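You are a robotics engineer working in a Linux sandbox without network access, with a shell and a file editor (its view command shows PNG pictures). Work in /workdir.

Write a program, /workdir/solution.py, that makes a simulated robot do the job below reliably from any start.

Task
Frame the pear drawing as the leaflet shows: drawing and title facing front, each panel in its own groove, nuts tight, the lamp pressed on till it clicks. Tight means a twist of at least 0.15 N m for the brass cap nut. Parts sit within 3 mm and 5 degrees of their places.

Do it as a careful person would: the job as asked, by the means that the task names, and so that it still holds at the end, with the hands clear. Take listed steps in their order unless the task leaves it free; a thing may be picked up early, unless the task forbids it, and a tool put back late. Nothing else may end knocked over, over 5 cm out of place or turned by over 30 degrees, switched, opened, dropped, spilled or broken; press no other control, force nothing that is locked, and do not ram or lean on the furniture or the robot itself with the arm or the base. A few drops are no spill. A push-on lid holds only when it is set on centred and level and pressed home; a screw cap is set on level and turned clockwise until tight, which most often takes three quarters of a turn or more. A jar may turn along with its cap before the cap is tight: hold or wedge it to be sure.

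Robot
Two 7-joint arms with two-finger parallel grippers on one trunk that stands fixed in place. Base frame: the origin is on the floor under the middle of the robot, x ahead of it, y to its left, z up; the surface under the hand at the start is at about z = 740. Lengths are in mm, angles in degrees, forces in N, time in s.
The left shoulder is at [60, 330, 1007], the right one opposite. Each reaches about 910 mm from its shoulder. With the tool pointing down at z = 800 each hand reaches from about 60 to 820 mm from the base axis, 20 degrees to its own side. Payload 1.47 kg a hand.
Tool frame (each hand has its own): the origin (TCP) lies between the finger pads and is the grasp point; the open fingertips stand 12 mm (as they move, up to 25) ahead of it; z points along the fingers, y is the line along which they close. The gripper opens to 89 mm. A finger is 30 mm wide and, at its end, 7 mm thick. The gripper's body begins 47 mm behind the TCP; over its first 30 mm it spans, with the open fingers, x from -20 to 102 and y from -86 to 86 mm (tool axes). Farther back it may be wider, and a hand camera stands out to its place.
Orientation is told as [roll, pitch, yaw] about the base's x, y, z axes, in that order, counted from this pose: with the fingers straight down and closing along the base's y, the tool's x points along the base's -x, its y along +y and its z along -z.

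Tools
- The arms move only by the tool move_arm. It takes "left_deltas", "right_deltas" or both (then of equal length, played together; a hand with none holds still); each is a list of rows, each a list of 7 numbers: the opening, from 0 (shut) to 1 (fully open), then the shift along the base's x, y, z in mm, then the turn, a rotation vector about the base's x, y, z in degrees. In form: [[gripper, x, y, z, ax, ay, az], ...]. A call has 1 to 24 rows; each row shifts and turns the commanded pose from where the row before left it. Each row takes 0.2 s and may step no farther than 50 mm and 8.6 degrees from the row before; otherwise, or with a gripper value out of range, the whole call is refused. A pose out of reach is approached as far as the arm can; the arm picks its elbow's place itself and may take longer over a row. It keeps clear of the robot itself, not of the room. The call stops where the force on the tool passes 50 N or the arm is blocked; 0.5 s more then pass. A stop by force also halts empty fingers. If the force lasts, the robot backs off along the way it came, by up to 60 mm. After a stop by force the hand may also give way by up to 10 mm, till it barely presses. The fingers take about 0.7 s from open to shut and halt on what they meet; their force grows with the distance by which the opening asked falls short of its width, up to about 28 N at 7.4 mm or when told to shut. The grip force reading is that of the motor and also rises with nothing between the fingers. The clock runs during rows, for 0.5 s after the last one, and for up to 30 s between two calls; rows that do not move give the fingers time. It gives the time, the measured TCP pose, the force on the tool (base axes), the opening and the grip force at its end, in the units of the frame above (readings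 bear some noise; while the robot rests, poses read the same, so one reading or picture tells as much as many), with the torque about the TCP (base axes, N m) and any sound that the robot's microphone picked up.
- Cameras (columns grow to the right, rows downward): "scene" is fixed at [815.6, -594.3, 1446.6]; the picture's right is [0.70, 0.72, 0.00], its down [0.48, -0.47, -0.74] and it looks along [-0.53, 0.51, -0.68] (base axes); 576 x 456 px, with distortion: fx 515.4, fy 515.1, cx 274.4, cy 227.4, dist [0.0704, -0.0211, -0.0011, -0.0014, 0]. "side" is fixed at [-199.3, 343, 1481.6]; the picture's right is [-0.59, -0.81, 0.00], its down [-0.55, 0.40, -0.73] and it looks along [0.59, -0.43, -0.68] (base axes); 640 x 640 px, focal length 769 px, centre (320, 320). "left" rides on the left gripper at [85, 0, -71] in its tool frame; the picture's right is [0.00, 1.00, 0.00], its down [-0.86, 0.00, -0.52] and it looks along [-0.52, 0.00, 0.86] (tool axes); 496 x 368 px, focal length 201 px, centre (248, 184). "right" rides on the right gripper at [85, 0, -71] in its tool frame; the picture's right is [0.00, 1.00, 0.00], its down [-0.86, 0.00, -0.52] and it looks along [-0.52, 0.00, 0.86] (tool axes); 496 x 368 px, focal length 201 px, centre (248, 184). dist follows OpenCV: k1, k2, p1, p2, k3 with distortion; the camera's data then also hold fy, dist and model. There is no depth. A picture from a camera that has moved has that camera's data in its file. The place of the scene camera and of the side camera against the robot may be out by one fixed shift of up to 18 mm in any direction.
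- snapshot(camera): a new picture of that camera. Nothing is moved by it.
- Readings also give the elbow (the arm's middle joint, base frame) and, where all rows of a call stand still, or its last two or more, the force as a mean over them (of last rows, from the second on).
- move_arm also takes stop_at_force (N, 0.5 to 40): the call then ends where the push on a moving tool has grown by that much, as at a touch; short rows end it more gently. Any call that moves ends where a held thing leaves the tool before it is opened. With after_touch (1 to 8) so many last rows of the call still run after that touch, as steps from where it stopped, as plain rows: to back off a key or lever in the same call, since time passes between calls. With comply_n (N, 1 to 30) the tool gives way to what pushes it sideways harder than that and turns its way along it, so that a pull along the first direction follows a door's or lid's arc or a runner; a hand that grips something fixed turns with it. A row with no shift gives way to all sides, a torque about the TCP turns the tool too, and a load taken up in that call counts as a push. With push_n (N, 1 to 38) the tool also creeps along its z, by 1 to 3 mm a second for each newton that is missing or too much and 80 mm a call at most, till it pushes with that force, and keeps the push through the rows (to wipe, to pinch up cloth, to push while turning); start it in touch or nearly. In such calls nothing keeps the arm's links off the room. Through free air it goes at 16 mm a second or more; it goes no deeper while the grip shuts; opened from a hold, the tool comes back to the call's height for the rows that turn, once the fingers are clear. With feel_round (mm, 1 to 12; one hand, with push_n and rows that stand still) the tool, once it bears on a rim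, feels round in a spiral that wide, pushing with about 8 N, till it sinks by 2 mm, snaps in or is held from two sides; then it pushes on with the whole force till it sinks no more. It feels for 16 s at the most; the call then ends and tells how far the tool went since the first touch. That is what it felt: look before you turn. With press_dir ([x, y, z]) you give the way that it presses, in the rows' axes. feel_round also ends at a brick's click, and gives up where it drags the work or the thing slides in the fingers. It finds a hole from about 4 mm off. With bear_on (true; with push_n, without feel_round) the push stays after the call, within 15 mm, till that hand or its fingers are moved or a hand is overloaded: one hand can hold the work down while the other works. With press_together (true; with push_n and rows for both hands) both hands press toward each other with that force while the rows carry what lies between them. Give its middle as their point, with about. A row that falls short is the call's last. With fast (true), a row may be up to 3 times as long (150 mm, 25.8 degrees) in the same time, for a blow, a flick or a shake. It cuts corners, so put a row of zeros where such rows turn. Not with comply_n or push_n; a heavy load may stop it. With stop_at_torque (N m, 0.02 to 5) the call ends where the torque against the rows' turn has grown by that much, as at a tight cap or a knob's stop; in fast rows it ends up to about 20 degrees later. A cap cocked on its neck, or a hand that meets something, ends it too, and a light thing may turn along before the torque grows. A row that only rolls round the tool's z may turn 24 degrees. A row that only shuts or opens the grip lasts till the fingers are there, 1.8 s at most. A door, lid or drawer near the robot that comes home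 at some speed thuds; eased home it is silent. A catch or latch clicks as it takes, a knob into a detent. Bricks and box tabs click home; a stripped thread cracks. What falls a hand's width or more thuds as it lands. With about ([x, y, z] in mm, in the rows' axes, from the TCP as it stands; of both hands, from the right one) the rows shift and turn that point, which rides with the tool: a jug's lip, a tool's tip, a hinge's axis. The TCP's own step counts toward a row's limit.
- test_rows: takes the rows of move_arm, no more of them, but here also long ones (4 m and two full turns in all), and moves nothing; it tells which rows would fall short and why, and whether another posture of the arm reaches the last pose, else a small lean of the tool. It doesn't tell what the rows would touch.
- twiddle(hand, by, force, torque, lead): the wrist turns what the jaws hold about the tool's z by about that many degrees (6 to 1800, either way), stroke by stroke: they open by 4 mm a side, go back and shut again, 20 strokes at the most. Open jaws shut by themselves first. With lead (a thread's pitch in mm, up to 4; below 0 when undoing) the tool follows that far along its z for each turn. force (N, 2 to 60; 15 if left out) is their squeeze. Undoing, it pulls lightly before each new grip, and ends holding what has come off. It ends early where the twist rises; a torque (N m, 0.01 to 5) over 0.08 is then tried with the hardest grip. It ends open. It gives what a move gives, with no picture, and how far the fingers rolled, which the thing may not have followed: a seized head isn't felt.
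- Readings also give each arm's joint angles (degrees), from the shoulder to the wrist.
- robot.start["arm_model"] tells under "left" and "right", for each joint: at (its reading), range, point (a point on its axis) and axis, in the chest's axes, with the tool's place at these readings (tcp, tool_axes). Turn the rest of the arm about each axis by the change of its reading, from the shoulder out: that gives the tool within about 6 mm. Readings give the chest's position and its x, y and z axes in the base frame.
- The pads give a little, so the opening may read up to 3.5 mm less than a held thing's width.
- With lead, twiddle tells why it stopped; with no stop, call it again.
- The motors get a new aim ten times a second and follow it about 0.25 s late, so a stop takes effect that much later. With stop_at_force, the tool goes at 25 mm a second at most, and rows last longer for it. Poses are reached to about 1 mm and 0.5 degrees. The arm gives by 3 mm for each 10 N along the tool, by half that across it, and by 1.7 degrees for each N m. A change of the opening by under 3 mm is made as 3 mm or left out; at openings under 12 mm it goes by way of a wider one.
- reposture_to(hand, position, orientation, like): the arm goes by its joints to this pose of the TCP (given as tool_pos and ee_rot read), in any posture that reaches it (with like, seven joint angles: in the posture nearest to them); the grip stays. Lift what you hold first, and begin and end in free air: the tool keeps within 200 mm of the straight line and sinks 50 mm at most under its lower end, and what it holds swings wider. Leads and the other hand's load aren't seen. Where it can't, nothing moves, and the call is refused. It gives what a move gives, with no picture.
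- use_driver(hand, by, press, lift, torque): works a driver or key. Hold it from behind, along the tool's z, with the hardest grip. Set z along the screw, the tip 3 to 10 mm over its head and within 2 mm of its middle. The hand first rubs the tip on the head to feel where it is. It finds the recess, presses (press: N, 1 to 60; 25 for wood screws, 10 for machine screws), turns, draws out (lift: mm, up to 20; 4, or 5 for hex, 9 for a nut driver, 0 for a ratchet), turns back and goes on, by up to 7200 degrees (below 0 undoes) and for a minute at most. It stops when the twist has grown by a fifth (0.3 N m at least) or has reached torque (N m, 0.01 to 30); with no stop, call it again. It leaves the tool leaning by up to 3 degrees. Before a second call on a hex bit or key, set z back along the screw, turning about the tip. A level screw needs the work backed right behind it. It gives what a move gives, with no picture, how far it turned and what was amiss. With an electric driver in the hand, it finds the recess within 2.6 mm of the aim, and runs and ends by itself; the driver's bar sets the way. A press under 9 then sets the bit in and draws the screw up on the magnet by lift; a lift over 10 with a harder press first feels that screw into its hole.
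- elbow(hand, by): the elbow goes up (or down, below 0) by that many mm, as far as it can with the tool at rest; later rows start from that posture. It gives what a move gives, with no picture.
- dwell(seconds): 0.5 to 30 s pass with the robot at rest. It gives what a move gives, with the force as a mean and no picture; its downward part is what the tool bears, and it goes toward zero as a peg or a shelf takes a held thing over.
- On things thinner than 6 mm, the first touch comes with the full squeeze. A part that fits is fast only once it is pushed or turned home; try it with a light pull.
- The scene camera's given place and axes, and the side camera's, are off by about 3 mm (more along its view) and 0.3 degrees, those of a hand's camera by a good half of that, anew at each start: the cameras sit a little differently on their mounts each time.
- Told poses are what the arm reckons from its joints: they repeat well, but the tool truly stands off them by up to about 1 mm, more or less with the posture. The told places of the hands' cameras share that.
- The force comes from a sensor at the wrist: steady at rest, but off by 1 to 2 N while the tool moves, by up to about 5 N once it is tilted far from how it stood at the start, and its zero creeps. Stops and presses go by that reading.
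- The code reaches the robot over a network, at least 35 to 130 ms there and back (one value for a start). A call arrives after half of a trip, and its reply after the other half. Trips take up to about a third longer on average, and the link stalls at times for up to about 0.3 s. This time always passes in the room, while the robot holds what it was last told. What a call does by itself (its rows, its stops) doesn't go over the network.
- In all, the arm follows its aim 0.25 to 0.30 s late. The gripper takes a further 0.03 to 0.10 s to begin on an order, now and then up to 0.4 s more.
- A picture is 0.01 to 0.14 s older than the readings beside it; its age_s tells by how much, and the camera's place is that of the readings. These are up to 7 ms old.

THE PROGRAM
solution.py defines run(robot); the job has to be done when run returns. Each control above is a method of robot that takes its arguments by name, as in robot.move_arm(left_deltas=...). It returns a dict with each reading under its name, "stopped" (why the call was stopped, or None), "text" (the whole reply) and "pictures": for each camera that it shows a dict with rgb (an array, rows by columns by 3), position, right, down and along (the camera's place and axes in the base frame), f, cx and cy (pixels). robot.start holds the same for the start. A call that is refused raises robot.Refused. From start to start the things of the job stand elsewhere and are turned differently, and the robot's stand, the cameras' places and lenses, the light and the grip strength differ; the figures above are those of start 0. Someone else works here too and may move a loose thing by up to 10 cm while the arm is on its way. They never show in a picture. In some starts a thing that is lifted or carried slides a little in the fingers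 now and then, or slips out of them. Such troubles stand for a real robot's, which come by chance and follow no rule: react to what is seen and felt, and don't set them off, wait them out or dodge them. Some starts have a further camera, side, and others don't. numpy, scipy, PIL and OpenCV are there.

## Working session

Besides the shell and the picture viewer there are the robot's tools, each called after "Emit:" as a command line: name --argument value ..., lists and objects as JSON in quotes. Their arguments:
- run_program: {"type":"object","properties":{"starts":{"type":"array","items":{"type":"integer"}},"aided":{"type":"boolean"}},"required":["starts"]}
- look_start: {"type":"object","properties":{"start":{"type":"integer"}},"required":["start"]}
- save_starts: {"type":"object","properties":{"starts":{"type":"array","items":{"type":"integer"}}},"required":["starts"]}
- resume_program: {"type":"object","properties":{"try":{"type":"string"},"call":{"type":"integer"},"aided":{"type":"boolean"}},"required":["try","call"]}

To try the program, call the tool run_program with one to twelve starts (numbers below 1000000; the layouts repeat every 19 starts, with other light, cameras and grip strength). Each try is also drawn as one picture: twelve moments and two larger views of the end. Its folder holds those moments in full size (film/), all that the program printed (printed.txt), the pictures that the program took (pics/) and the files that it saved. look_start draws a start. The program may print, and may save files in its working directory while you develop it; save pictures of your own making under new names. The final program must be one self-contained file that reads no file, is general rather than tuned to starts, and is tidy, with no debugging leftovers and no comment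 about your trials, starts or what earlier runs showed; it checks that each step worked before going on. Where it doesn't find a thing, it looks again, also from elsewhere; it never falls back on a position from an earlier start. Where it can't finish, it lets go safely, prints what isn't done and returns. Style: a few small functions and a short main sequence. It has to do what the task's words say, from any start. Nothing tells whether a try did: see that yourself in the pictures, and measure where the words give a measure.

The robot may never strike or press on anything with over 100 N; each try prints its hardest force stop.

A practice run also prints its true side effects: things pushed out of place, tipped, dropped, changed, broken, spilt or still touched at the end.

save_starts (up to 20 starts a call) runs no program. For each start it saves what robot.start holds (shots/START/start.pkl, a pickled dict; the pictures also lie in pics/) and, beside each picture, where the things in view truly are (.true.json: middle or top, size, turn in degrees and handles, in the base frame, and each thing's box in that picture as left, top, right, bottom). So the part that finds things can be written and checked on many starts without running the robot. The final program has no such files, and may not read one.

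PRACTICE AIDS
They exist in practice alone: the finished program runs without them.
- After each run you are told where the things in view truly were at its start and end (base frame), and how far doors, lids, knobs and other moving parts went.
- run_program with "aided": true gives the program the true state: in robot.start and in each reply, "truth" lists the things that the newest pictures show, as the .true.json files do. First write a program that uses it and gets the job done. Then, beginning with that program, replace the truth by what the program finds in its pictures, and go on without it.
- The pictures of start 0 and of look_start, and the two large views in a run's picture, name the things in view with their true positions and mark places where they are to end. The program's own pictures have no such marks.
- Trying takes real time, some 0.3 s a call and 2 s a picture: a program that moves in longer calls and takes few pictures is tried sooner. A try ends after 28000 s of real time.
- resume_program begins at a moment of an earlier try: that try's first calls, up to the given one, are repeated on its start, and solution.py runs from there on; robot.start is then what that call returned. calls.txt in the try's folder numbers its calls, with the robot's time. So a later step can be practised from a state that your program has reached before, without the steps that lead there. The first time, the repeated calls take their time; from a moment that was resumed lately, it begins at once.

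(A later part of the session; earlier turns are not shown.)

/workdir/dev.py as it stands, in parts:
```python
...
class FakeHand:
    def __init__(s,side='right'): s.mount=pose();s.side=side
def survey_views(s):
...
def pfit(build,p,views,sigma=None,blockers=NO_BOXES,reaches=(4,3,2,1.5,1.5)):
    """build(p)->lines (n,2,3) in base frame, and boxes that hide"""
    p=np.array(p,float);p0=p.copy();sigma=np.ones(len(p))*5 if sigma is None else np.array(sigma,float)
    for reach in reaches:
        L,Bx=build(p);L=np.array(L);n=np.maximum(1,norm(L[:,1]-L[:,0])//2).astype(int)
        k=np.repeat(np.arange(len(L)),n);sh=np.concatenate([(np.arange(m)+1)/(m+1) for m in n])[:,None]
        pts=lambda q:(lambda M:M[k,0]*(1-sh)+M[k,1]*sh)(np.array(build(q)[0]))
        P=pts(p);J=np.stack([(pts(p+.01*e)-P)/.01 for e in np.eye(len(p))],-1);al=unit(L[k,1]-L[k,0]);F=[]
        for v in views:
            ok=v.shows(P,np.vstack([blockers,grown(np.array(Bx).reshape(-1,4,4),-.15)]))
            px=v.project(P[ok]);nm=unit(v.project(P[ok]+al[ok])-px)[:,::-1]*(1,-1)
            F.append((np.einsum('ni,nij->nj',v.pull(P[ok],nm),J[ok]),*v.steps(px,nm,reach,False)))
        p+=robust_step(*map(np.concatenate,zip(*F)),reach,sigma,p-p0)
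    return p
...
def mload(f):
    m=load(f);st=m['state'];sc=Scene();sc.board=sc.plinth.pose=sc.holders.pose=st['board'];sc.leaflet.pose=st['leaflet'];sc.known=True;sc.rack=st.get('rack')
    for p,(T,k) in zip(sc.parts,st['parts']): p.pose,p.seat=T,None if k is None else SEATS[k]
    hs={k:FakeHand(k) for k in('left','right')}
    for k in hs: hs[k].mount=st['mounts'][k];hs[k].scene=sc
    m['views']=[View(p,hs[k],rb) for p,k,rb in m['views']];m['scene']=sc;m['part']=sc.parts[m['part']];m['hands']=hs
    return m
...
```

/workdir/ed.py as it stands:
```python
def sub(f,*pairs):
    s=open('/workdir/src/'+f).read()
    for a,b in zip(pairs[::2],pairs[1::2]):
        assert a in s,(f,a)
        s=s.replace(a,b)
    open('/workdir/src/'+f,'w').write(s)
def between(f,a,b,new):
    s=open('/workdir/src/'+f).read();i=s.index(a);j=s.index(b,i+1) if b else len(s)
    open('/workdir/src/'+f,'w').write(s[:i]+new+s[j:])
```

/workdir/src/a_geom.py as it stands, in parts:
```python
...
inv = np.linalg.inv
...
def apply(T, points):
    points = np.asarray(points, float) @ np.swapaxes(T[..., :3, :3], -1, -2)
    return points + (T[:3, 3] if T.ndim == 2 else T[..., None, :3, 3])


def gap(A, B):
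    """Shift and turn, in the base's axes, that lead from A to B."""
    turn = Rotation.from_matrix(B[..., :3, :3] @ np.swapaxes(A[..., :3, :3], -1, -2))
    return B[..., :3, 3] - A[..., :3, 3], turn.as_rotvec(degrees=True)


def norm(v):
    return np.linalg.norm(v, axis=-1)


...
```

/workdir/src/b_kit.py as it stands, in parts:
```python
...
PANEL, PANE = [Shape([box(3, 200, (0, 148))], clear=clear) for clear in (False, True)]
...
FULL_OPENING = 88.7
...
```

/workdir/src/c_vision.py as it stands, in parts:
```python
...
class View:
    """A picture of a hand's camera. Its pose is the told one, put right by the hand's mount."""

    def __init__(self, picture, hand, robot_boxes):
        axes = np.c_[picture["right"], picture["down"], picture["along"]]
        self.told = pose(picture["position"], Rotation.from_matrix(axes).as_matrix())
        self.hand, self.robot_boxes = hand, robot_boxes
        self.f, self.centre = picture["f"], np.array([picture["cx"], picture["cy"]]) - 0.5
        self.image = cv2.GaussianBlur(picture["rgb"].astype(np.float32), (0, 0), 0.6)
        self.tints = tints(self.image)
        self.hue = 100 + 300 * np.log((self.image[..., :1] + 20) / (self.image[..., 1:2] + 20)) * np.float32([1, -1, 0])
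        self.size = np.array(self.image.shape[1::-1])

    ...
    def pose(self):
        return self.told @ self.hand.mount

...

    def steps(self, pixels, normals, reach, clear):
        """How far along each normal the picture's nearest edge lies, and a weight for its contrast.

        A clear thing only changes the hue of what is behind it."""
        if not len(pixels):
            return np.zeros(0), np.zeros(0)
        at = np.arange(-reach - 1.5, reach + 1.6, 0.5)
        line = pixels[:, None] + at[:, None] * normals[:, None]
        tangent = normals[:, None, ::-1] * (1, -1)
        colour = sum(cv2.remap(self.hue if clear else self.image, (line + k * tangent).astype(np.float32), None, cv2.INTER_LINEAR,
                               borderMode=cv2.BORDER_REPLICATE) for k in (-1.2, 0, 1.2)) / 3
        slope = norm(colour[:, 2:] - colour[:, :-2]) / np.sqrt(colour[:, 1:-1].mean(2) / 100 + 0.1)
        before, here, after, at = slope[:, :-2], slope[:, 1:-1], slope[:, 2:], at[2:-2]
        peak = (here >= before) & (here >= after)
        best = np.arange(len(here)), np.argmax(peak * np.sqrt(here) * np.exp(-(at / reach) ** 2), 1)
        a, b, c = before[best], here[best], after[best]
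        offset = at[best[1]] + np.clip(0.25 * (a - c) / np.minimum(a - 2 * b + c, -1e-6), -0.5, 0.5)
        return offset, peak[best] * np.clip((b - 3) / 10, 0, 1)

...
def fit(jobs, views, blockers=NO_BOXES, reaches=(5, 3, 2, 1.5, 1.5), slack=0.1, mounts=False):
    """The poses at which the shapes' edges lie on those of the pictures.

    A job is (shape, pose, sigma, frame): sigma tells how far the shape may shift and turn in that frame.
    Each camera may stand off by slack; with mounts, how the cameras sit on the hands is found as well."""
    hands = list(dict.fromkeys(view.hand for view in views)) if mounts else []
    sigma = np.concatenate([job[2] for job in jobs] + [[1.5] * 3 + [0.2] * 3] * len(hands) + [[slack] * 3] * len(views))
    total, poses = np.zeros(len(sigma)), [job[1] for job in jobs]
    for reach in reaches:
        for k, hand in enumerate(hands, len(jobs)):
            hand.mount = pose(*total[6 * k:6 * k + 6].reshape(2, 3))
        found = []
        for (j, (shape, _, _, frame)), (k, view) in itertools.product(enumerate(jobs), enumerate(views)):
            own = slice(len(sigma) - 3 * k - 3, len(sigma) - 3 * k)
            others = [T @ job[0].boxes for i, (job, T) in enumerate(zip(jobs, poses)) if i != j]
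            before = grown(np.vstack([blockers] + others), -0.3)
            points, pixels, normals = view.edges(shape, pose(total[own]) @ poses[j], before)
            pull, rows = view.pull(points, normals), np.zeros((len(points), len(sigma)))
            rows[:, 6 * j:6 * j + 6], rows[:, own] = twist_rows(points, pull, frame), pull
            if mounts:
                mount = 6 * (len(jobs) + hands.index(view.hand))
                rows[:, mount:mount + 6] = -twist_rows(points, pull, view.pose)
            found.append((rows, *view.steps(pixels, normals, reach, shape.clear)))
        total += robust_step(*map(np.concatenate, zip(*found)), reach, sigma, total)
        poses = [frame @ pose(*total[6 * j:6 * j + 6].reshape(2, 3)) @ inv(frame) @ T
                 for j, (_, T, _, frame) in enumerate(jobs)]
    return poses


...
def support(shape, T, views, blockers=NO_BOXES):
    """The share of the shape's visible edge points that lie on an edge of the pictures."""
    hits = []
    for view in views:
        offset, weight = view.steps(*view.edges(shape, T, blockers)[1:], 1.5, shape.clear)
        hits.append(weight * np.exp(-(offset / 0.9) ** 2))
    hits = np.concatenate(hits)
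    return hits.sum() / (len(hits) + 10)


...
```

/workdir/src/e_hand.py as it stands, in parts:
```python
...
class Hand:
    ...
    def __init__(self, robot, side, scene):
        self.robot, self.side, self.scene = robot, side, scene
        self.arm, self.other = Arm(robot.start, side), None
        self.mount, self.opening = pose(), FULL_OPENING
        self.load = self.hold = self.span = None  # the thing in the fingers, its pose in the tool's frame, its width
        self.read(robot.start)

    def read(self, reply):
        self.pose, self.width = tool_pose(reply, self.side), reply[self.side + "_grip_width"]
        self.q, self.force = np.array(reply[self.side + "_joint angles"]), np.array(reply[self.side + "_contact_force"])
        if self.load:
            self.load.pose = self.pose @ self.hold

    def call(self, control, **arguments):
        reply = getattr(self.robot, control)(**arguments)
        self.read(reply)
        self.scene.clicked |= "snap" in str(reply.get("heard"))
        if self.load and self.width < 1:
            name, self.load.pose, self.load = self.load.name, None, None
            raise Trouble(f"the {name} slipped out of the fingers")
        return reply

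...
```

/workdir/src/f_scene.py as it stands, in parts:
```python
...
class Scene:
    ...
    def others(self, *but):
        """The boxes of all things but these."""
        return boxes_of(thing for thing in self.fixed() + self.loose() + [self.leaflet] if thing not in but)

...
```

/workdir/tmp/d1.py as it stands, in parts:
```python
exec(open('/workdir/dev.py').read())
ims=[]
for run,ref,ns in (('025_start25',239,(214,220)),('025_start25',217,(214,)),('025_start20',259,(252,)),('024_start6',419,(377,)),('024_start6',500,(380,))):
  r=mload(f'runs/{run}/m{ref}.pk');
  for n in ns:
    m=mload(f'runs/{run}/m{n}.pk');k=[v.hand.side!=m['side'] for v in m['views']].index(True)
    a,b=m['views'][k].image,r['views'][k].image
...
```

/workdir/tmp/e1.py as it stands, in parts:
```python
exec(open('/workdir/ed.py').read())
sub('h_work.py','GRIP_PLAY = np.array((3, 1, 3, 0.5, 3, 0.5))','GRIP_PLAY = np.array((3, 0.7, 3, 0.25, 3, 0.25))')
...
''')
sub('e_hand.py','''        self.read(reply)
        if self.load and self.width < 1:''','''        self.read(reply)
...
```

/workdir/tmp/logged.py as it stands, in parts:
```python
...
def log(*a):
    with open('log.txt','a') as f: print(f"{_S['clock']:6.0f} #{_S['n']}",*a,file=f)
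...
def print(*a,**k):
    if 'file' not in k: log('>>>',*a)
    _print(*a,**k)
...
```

View /workdir/tmp/m1.png

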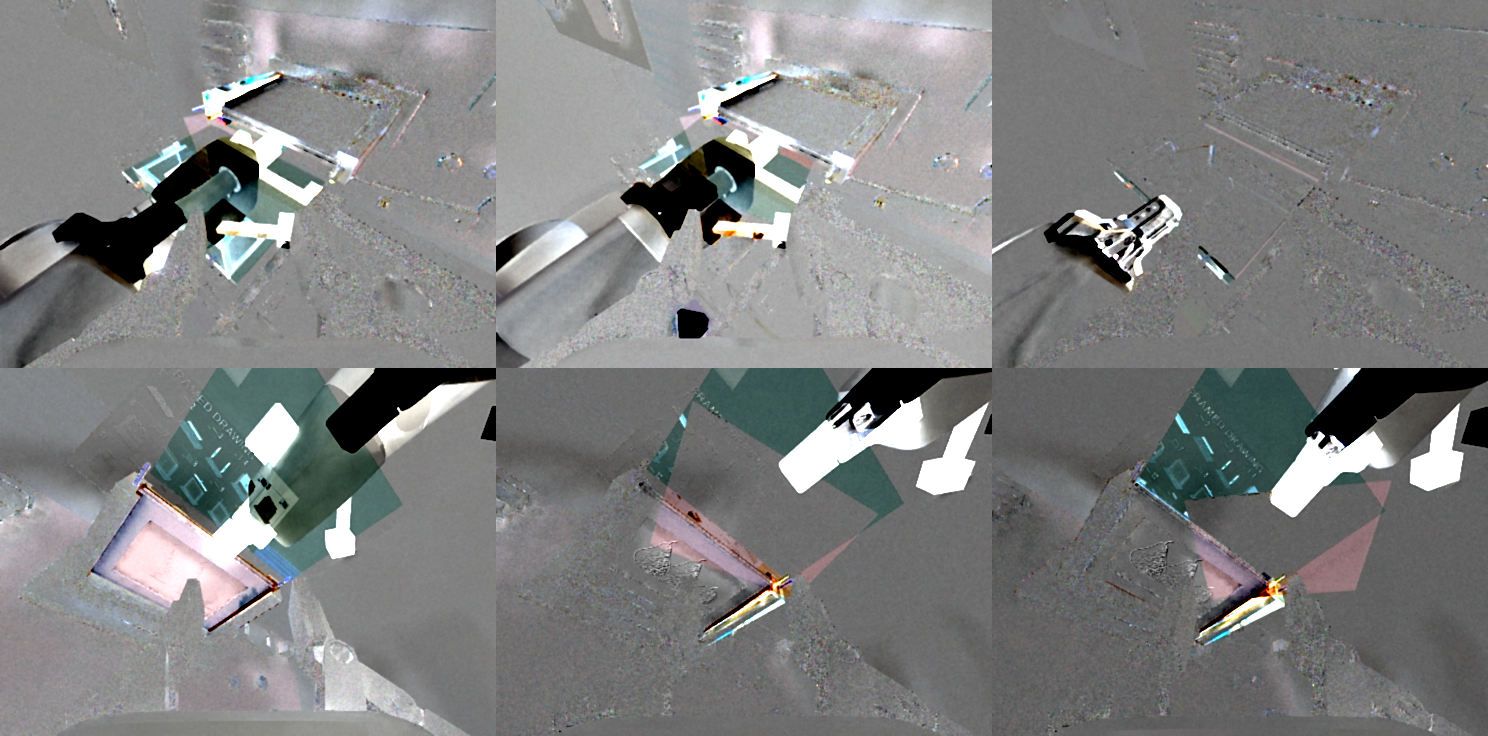

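```bash
cd /workdir && cat > tmp/e2.py <<'E'
exec(open('/workdir/ed.py').read())
between('c_vision.py','    def steps(self','        before, here','''    def slopes(self, line, tangent, shape):
        """How steeply the colour changes along lines of pixels; a clear thing mostly changes the hue of what is behind it."""
        colour = sum(cv2.remap(self.hue if shape.clear else self.image, (line + k * tangent).astype(np.float32), None,
                               cv2.INTER_LINEAR, borderMode=cv2.BORDER_REPLICATE) for k in (-1.2, 0, 1.2)) / 3
        slope = norm(colour[:, 2:] - colour[:, :-2]) / np.sqrt(colour[:, 1:-1].mean(2) / 100 + 0.1)
        if self.backdrop and shape in (PANEL, PANE):
            return np.maximum(0, slope - 1.1 * self.backdrop.slopes(line, tangent, shape))
        return slope

    def steps(self, pixels, normals, reach, shape):
        """How far along each normal the picture's nearest edge lies, and a weight for its contrast."""
        if not len(pixels):
            return np.zeros(0), np.zeros(0)
        at = np.arange(-reach - 1.5, reach + 1.6, 0.5)
        slope = self.slopes(pixels[:, None] + at[:, None] * normals[:, None], normals[:, None, ::-1] * (1, -1), shape)
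''')
sub('c_vision.py','reach, shape.clear)','reach, shape)','1.5, shape.clear)','1.5, shape)',
'''        self.hand, self.robot_boxes = hand, robot_boxes
''','''        self.hand, self.robot_boxes, self.backdrop = hand, robot_boxes, hand.backdrop
''','''Its pose is the told one, put right by the hand's mount."""''','''Its pose is the told one, put right by the hand's mount.

    Its backdrop is an earlier picture from the same place: the edges in that one are not a panel's."""''')
sub('e_hand.py','''        self.mount, self.opening = pose(), FULL_OPENING
''','''        self.mount, self.opening, self.backdrop = pose(), FULL_OPENING, None
''','''        self.read(reply)
        self.scene''','''        self.read(reply)
        self.backdrop = None
        self.scene''')
E
python tmp/e2.py; sed -i 's/s.mount=pose();s.side=side/s.mount=pose();s.side=side;s.backdrop=None/; s/reach,False)))/reach,POST)))/' dev.py
cat > tmp/v4.py <<'E'
exec(open('/workdir/dev.py').read())
slips = [pose()] + [pose(by * way) for by in (-10, -5, 5, 10) for way in (X, Z)]+[pose(turn=by * Y) for by in (-16, -8, -3, 3, 8, 16)]
import glob
def hue(v,mode):
    L=np.log(v.image+20)
    if mode=='img': v.hue=v.image
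    if mode=='hue': v.hue=100+300*(L[...,:1]-L[...,1:2])*np.float32([1,-1,0])
    if mode=='mix': v.hue=100+300*(L[...,:1]-L[...,1:2])*np.float32([1,-1,0])+60*(L[...,1:2]-4.5)
for run,ref,ns in (('025_start25',239,(214,217,220,223)),('025_start20',259,(252,255)),('024_start6',500,(377,380,386,392))):
  r=mload(f'runs/{run}/m{ref}.pk')
  for n in ns:
    m=mload(f'runs/{run}/m{n}.pk');p=m['part'];b=m['scene'].others(p);k=[v.hand.side!=m['side'] for v in m['views']].index(True)
    v=m['views'][k];v.backdrop=r['views'][k]
    if n==ns[0]: H=inv(m['frame'])@m['guesses'][0]
    G=m['frame']@H
    for mode in('img','hue','mix'):
        hue(v,mode);hue(v.backdrop,mode)
        Ts=[fit([(p.shape,m['frame']@d@H,(3,.01,3,.01,3,.01),m['frame'])],[v],b,(5,3,2),.5)[0] for d in slips]
        S=np.array([support(p.shape,T,[v],b) for T in Ts]);j=S.argmax()
        far=[s for s,T in zip(S,Ts) if norm(apply(T,p.shape.corners)-apply(Ts[j],p.shape.corners)).mean()>3]
        print(n,mode,'near',np.r_[gap(G,Ts[0])][1:4].round(1),'%.2f'%S[0],'best',np.r_[gap(G,Ts[j])][1:4].round(1),'%.2f'%S[j],'second %.2f'%max(far))
E
python tmp/v4.py
```

```text
214 img near [-0.9 -0.6 -0.3] 0.32 best [ 0.1 -1.9  0.3] 0.41 second 0.31
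214 hue near [-0.3  0.  -0.1] 0.14 best [ -0.8 -13.8  -0.4] 0.24 second 0.14
214 mix near [0.2 0.5 0.3] 0.18 best [ -1.  -13.8  -0.5] 0.21 second 0.18
217 img near [-0.6 -0.2 -0.2] 0.34 best [ 0.5 -1.6  0.4] 0.38 second 0.33
217 hue near [-0.5 -0.2 -0.3] 0.12 best [ -0.8 -10.4  -0.5] 0.23 second 0.12
217 mix near [-0.4  0.  -0.2] 0.15 best [ -0.9 -10.5  -0.5] 0.22 second 0.15
220 img near [ 3.9 -1.2  1.7] 0.12 best [31.1  5.5 12.8] 0.28 second 0.23
220 hue near [ 5.5 -0.7  1.8] 0.07 best [32.8  5.4 13.3] 0.17 second 0.15
220 mix near [ 3.3 -1.5  1.3] 0.11 best [-4.9 -7.6 -1.8] 0.17 second 0.16
223 img near [-2.8 -2.8 -1.1] 0.16 best [31.8  5.5 13.2] 0.31 second 0.16
223 hue near [-4.6 -3.5 -1.7] 0.14 best [32.9  5.8 13.2] 0.21 second 0.16
223 mix near [-3.7 -3.4 -1.7] 0.12 best [32.4  5.6 13.1] 0.19 second 0.15
252 img near [1.4 1.2 0.1] 0.27 best [  1.7 -14.8   0.3] 0.39 second 0.28
252 hue near [1.3 1.  0.1] 0.34 best [1.3 1.  0.1] 0.34 second 0.30
252 mix near [1.3 1.1 0.1] 0.23 best [  1.6 -14.9   0.3] 0.36 second 0.23
255 img near [1.  1.2 0. ] 0.35 best [1.  1.2 0. ] 0.35 second 0.34
255 hue near [0.9 1.  0. ] 0.23 best [0.9 1.  0. ] 0.23 second 0.18
255 mix near [ 0.9  1.1 -0. ] 0.16 best [ 0.9  1.1 -0. ] 0.16 second 0.16
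377 img near [0.7 0.  0.2] 0.20 best [0.8 0.  0.1] 0.21 second 0.15
377 hue near [ 0.7 -0.3  0.3] 0.27 best [ 0.8 -0.8  0.4] 0.27 second 0.21
377 mix near [ 0.8 -0.1  0.3] 0.18 best [ 0.8 -0.1  0.3] 0.18 second 0.13
380 img near [0.2 0.8 0.2] 0.21 best [0.2 0.8 0.2] 0.21 second 0.19
380 hue near [0.3 0.8 0.3] 0.24 best [0.2 0.7 0.2] 0.24 second 0.17
380 mix near [0.3 0.7 0.3] 0.15 best [0.3 0.7 0.3] 0.15 second 0.12
386 img near [-1.8  1.2 -0.6] 0.23 best [-1.8  1.2 -0.6] 0.23 second 0.21
386 hue near [-1.6  0.8 -0.4] 0.25 best [-1.6  0.8 -0.4] 0.25 second 0.24
386 mix near [-1.6  0.9 -0.4] 0.18 best [-1.6  0.9 -0.4] 0.18 second 0.16
392 img near [-3.9  1.1 -1.8] 0.19 best [-4.   1.1 -1.8] 0.19 second 0.15
392 hue near [-4.   0.9 -1.7] 0.19 best [-4.   0.9 -1.7] 0.19 second 0.12
392 mix near [-4.   1.  -1.7] 0.15 best [-4.1  1.  -1.8] 0.15 second 0.10
```

```bash
cd /workdir && wc -l src/*.py && cat src/a_geom.py src/b_kit.py
```

```text
  221 src/a_geom.py
   87 src/b_kit.py
  303 src/c_vision.py
   97 src/d_arm.py
  184 src/e_hand.py
  147 src/f_scene.py
  184 src/g_plan.py
  216 src/h_work.py
 1439 total
"""Frames the pear drawing: plinth, rail, posts, four panels, top rail, nuts, lamp arm, lamp, title.

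Each part is found in the hand cameras' pictures by its known shape, gripped where the hand is free
both at its start and at its place, measured again in the fingers, and then felt into its seat.
Lengths are in mm, angles in degrees; poses are 4 x 4 matrices in the base frame.
"""
import copy
import functools
import itertools
from dataclasses import dataclass

import cv2
import numpy as np
from scipy.spatial.transform import Rotation


class Trouble(Exception):
    """A step did not go as it should."""


class NoWay(Trouble):
    """A hand has no free way to where it should go."""


# ---------------------------------------------------------------- poses

X, Y, Z = np.eye(3)
inv = np.linalg.inv
RANDOM = np.random.default_rng(0)


def pose(p=(0, 0, 0), turn=(0, 0, 0)):
    """The pose at p, turned by a rotation vector or matrix."""
    T = np.eye(4)
    turn = np.asarray(turn, float)
    T[:3, :3] = turn if turn.ndim == 2 else cv2.Rodrigues(np.radians(turn))[0]
    T[:3, 3] = p
    return T


def aimed(p, z, y):
    """The pose at p with this z axis, and its y axis as near to y as it can be."""
    z = unit(np.asarray(z, float))
    x = unit(np.cross(y, z))
    return pose(p, np.c_[x, np.cross(z, x), z])


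def raised(T, by):
    return pose(by * Z) @ T


def apply(T, points):
    points = np.asarray(points, float) @ np.swapaxes(T[..., :3, :3], -1, -2)
    return points + (T[:3, 3] if T.ndim == 2 else T[..., None, :3, 3])


def gap(A, B):
    """Shift and turn, in the base's axes, that lead from A to B."""
    turn = Rotation.from_matrix(B[..., :3, :3] @ np.swapaxes(A[..., :3, :3], -1, -2))
    return B[..., :3, 3] - A[..., :3, 3], turn.as_rotvec(degrees=True)


def norm(v):
    return np.linalg.norm(v, axis=-1)


def unit(v):
    return v / (norm(v)[..., None] + 1e-9)


def angle(a, b):
    return np.degrees(np.arccos(np.clip((unit(a) * unit(b)).sum(-1), -1, 1)))


# ---------------------------------------------------------------- boxes, as matrices that map the cube [-1, 1]^3

CUBE = np.array(list(itertools.product((-1, 1), repeat=3)), float)
SIDE_PAIRS = np.array(list(itertools.combinations(range(6), 2))).T
NO_BOXES = np.zeros((0, 4, 4))


def span(middle, width):
    return middle - width / 2, middle + width / 2


def box(x, y, z):
    """Each argument is a span, or a width about zero."""
    lo, hi = np.array([span(0, a) if np.isscalar(a) else a for a in (x, y, z)], float).T
    return pose((lo + hi) / 2, np.diag(np.abs(hi - lo) / 2))


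def grown(boxes, by):
    boxes = np.array(boxes)
    boxes[..., :3, :3] *= 1 + by / np.linalg.norm(boxes[..., :3, :3], axis=-2, keepdims=True)
    return boxes


def bounds(boxes, margin):
    spread = np.abs(boxes[..., :3, :3]).sum(-1) + margin
    return boxes[..., :3, 3] - spread, boxes[..., :3, 3] + spread


def separation(sets, boxes, reach=40.0):
    """For each set of boxes (n x m), its distance from the other boxes: below 0 inside, at most reach."""
    (low, high), (begin, end) = bounds(sets, reach), bounds(boxes, 0)
    near = np.flatnonzero(((begin < high.max((0, 1), initial=-1e9)) & (end > low.min((0, 1), initial=1e9))).all(-1))
    n, m, k = np.nonzero(np.all([(begin[near, j] < high[..., j, None]) & (end[near, j] > low[..., j, None]) for j in range(3)], 0))
    a, b = sets[n, m, :3], boxes[near[k], :3]
    sides = np.concatenate([a[..., :3], b[..., :3]], 2)
    axes = unit(np.cross(sides[..., SIDE_PAIRS[0]], sides[..., SIDE_PAIRS[1]], axis=1).transpose(0, 2, 1) + 1e-3)
    gaps = np.abs(axes @ (a - b)[..., 3:])[..., 0] - np.abs(axes @ sides).sum(2)
    least = np.full(len(sets), reach)
    np.minimum.at(least, n, gaps.max(1, initial=-1e9))
    return least


def in_boxes(points, boxes):
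    """The points in the coordinates of each box (boxes x 3 x points)."""
    return (inv(boxes) @ np.c_[points, np.ones(len(points))].T)[:, :3]


def within(points, boxes):
    return (np.abs(in_boxes(points, boxes)) < 1).all(1).any(0)


def first_hit(eye, points, boxes):
    """The share of the way from eye to each point at which a box is met (inf where none is)."""
    local = in_boxes(np.vstack([points, eye]), boxes).astype(np.float32)
    start, ray = local[..., -1:], local[..., :-1] - local[..., -1:]
    ray[ray == 0] = 1e-9
    middle, half = -start / ray, np.abs(1 / ray)
    enter, leave = (middle - half).max(1), (middle + half).min(1)
    return np.where((enter < leave) & (leave > 0), enter, np.inf).min(0, initial=np.inf)


def hidden(points, eye, boxes):
    return first_hit(eye, points, boxes) < 1


def box_edges(b):
    pairs = [(p, q) for p, q in itertools.combinations(CUBE, 2) if np.count_nonzero(p - q) == 1]
    return list(apply(b, pairs))


def rim(x, y, z):
    """The four edges of a level rectangle."""
    return [edge for edge in box_edges(box(x, y, (z - 1, z))) if edge[:, 2].min() > z - 0.5]


def circle(x, y, z, radius, sides=16):
    a = np.linspace(0, 2 * np.pi, sides, endpoint=False)
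    return np.c_[x + radius * np.cos(a), y + radius * np.sin(a), np.full(sides, z)]


def loop(points):
    return list(np.stack([points, np.roll(points, 1, 0)], 1))


def turned(x, y, profile):
    """Points on an upright turned body; the profile lists (radius, z)."""
    return np.vstack([circle(x, y, z, radius, 24) for radius, z in profile])


def dotted(lines, spacing):
    """Points spaced along the lines, and the lines' directions there."""
    lines = np.reshape(lines, (-1, 2, 3))
    along = lines[:, 1] - lines[:, 0]
    counts = np.maximum(1, norm(along) // spacing).astype(int)
    k = np.repeat(np.arange(len(lines)), counts)
    share = (np.arange(len(k)) - np.repeat(np.cumsum(counts) - counts, counts) + 1) / (counts[k] + 1)
    return lines[k, 0] + share[:, None] * along[k], unit(along[k])


class Shape:
    """Boxes, further lines drawn on them, and round bodies; a colour for each box and body."""

    def __init__(self, boxes, lines=(), rounds=(), colours=0, spacing=3.0, clear=False):
        self.rounds, self.spacing, self.clear = rounds, spacing, clear
        self.blocks = np.reshape(boxes, (-1, 4, 4))
        self.boxes = np.array(list(boxes) + [box(*zip(r.min(0), r.max(0))) for r in rounds])
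        self.corners = np.vstack([apply(b, CUBE) for b in self.boxes])
        self.middle = self.boxes[0, :3, 3]
        self.dots = dotted([edge for b in boxes for edge in box_edges(b)] + list(lines), spacing)
        self.colours = np.broadcast_to(colours, len(self.boxes))
        self.size = np.ptp(self.corners, axis=0)
        cores = [b @ np.diag([*np.maximum(0.3, 1 - 3 / norm(b[:3, :3].T)), 1]) for b in self.boxes]
        spots = [dotted(box_edges(b) if k == 0 else apply(b, [CUBE[:4], CUBE[:3:-1]]).swapaxes(0, 1), self.size.max() / 9)[0]
                 for k, b in enumerate(cores)]
        spots[0] = np.vstack([spots[0], apply(cores[0], CUBE)])
        self.beyond = apply(grown(self.boxes[0], 6), np.vstack([CUBE, dotted(box_edges(pose()), 0.6)[0]]))
        self.spots, self.spot_colours = np.vstack(spots), np.repeat(self.colours, [len(s) for s in spots])

    def outline(self, eye):
        """Points on the edges that show from eye, and the edges' directions."""
        lines = []
        for points in self.rounds:
            seen = apply(inv(aimed(eye, points.mean(0) - eye, (0.3, 0.5, 0.7))), points)
            hull = cv2.convexHull((1000 * seen[:, :2] / seen[:, 2:]).astype(np.float32), returnPoints=False)
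            lines += loop(points[hull[:, 0]])
        points, along = map(np.vstack, zip(self.dots, dotted(lines, self.spacing)))
        seen = ~hidden(points, eye, grown(self.blocks, -0.15))
        return points[seen], along[seen]


class Thing:
    """A shape with a name, a pose (None while it isn't known) and the seat that it has been put in."""

    def __init__(self, name, shape, at=None):
        self.name, self.shape, self.pose, self.seat = name, shape, at, None

    @property
    def boxes(self):
        return self.pose @ self.shape.boxes

    @property
    def middle(self):
        return apply(self.pose, self.shape.middle)


def boxes_of(things):
    return np.vstack([NO_BOXES] + [thing.boxes for thing in things if thing.pose is not None])


# ---------------------------------------------------------------- the kit's shapes

WALNUT, BRASS, PAPER, BLUE, BROWN, GREEN = range(6)

# The plinth's frame (middle of its underside, x toward the back) is the frame of the whole board.
DOWELS = [turned(5, y, [(4, 22), (4, 31)]) for y in (-60, 60)]
PLINTH = Shape([box(90, 270, (0, 22))], rim(span(5, 28), span(106, 14), 22) + rim(span(5, 28), span(-106, 14), 22)
               + rim(span(-31, 4), 61, 22), DOWELS, [WALNUT, BRASS, BRASS])
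MAT = Shape([box((-185, 115), 800, (-6, 0))], spacing=6)
TABLE = box((-500, 700), 1800, (-100, -6))
WALLS = np.array([box(3000, (-800, -685), (0, 1500)), box((585, 700), 3000, (0, 1500)), box((100, 700), (700, 1200), (0, 250))])
RACK_SLOTS = (70, 25, -20, -65)
HOLDERS = Shape([box((-76, 81), span(285, 140), (0, 30)), box(span(-140, 20), span(290, 80), (0, 12)),
                 box(span(65, 49), span(-245, 116), (0, 19)), box(span(75, 28), span(-355, 28), (0, 30))])
LEAFLET = Shape([pose((-96, 0, 4), (0, 30, 0)) @ box((0, 2), 420, (0, 296)), box(194, 420, (0, 3))],
                colours=PAPER, spacing=8)

SHORT_RAIL = Shape([box(40, 189, (0, 16))], loop(circle(0, 60, 16, 4.3, 8)) + loop(circle(0, -60, 16, 4.3, 8)))
LONG_RAIL = Shape([box(40, 248, (0, 16)), box(18, 18, (16, 42))],
                  loop(circle(0, 106, 16, 3.2, 8)) + loop(circle(0, -106, 16, 3.2, 8)), colours=[WALNUT, BRASS])
# A post stands on its tenon, with its grooves toward +y.
GROOVES = (11.25, 3.75, -3.75, -11.25)
POST = Shape([box(40, 22, (14, 179)), box(27.4, 13.4, (0, 14))], rounds=[turned(0, 0, [(2.5, 179), (2.5, 206)])],
             colours=[WALNUT, WALNUT, BRASS])
PANEL, PANE = [Shape([box(3, 200, (0, 148))], clear=clear) for clear in (False, True)]
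NUT = Shape([], rounds=[turned(0, 0, [(11.8, 0), (11.8, 9), (9.5, 14.5), (6, 18.3), (2, 20)])], colours=BRASS, spacing=1.5)
LAMP_ARM = Shape([box((-45, 6), 12, (37, 49)), box(8, 8, (0, 37)), box(span(-39, 6), 6, (49, 57))], colours=BRASS, spacing=1.5)
LAMP = Shape([box(22, 110, (0, 16))], colours=BRASS, spacing=2)
TITLE = Shape([box(3, 60, (0, 26))], colours=BRASS, spacing=1.5)

PANELS = ("backing board", "pear drawing", "window mount", "clear pane")
PARTS = [("short rail", SHORT_RAIL), ("post", POST), ("post", POST), ("long rail", LONG_RAIL), ("nut", NUT), ("nut", NUT),
         ("lamp arm", LAMP_ARM), ("lamp", LAMP), ("title", TITLE)] + list(zip(PANELS, (PANEL, PANEL, PANEL, PANE)))
HOMES = {"lamp arm": pose((75, -355, 3)), "title": pose((-140, 290, 4))}


@dataclass(eq=False)
class Seat:
    """Where a part goes, in the plinth's frame."""
    name: str
    at: tuple
    depth: float  # how far the part goes in from where it would first meet a rim
    on: str  # what it goes into
    turns: tuple = (0,)  # the turns about z at which it fits
    gap: float = 0  # how far above the seat the fingers let go
    top: tuple = (0, 0, 0)  # where it is pressed, in its own frame

    def poses(self, plinth):
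        return [plinth @ pose(self.at, turn * Z) for turn in self.turns]


# In the leaflet's order.
SEATS = [Seat("short rail", (5, 0, 22), 10, "plinth", (0, 180), top=(0, 0, 16)),
         *[Seat("post", (5, y, 8), 16, "plinth", (turn,), top=(0, 0, 206)) for y, turn in ((-106.4, 0), (106.4, 180))],
         *[Seat(name, (5 + x, 0, 38), 149, "post", gap=20, top=(0, 0, 148)) for name, x in zip(PANELS, GROOVES)],
         Seat("long rail", (5, 0, 187), 27, "post", (0, 180), top=(0, 0, 42)),
         *[Seat("nut", (5, y, 203), 11, "post", tuple(range(0, 360, 30)), gap=6) for y in (-106, 106)],
         Seat("lamp arm", (5, 0, 203), 26, "long rail", top=(0, 0, 49)),
         Seat("lamp", (-34, 0, 252), 8, "lamp arm", (0, 180), gap=5, top=(0, 0, 16)),
         Seat("title", (-31, 0, 14), 8, "plinth", top=(0, 0, 26))]


# ---------------------------------------------------------------- the hand's shape (tool frame)

FULL_OPENING = 88.7
CAMERA = aimed((85, 0, -71), (-0.515, 0, 0.857), (-0.857, 0, -0.515))
CAMERA_BOXES = np.array([box((68, 110), 36, (-112, -62)), box((36, 72), 18, (-140, -96))])


def fingertip(width):
    """How far the fingertips stand ahead of the TCP."""
    return np.sqrt(55 ** 2 - (width / 2 - 9) ** 2) - 30


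def gripper_boxes(width):
    w, tip = width / 2, fingertip(width)
    finger = [box(30, (w, w + 7), (tip - 38, tip)), box(18, (w + 7, w + 12), (tip - 38, tip - 7)),
              box(34, (w + 2, w + 23), (tip - 54, tip - 36)), box(30, (w + 5, w + 34), (tip - 68, tip - 52)),
              box(24, (w + 10, w / 2 + 64), (-92, tip - 66))]
    body = [box(54, 104, (-90, -47)), box(76, 104, (-150, -90)), box((-58, -30), 34, (-130, -88))]
    return np.concatenate([finger, np.diag([1, -1, 1, 1]) @ finger, body])


def hand_boxes(width):
    return np.concatenate([gripper_boxes(width), CAMERA_BOXES])
```

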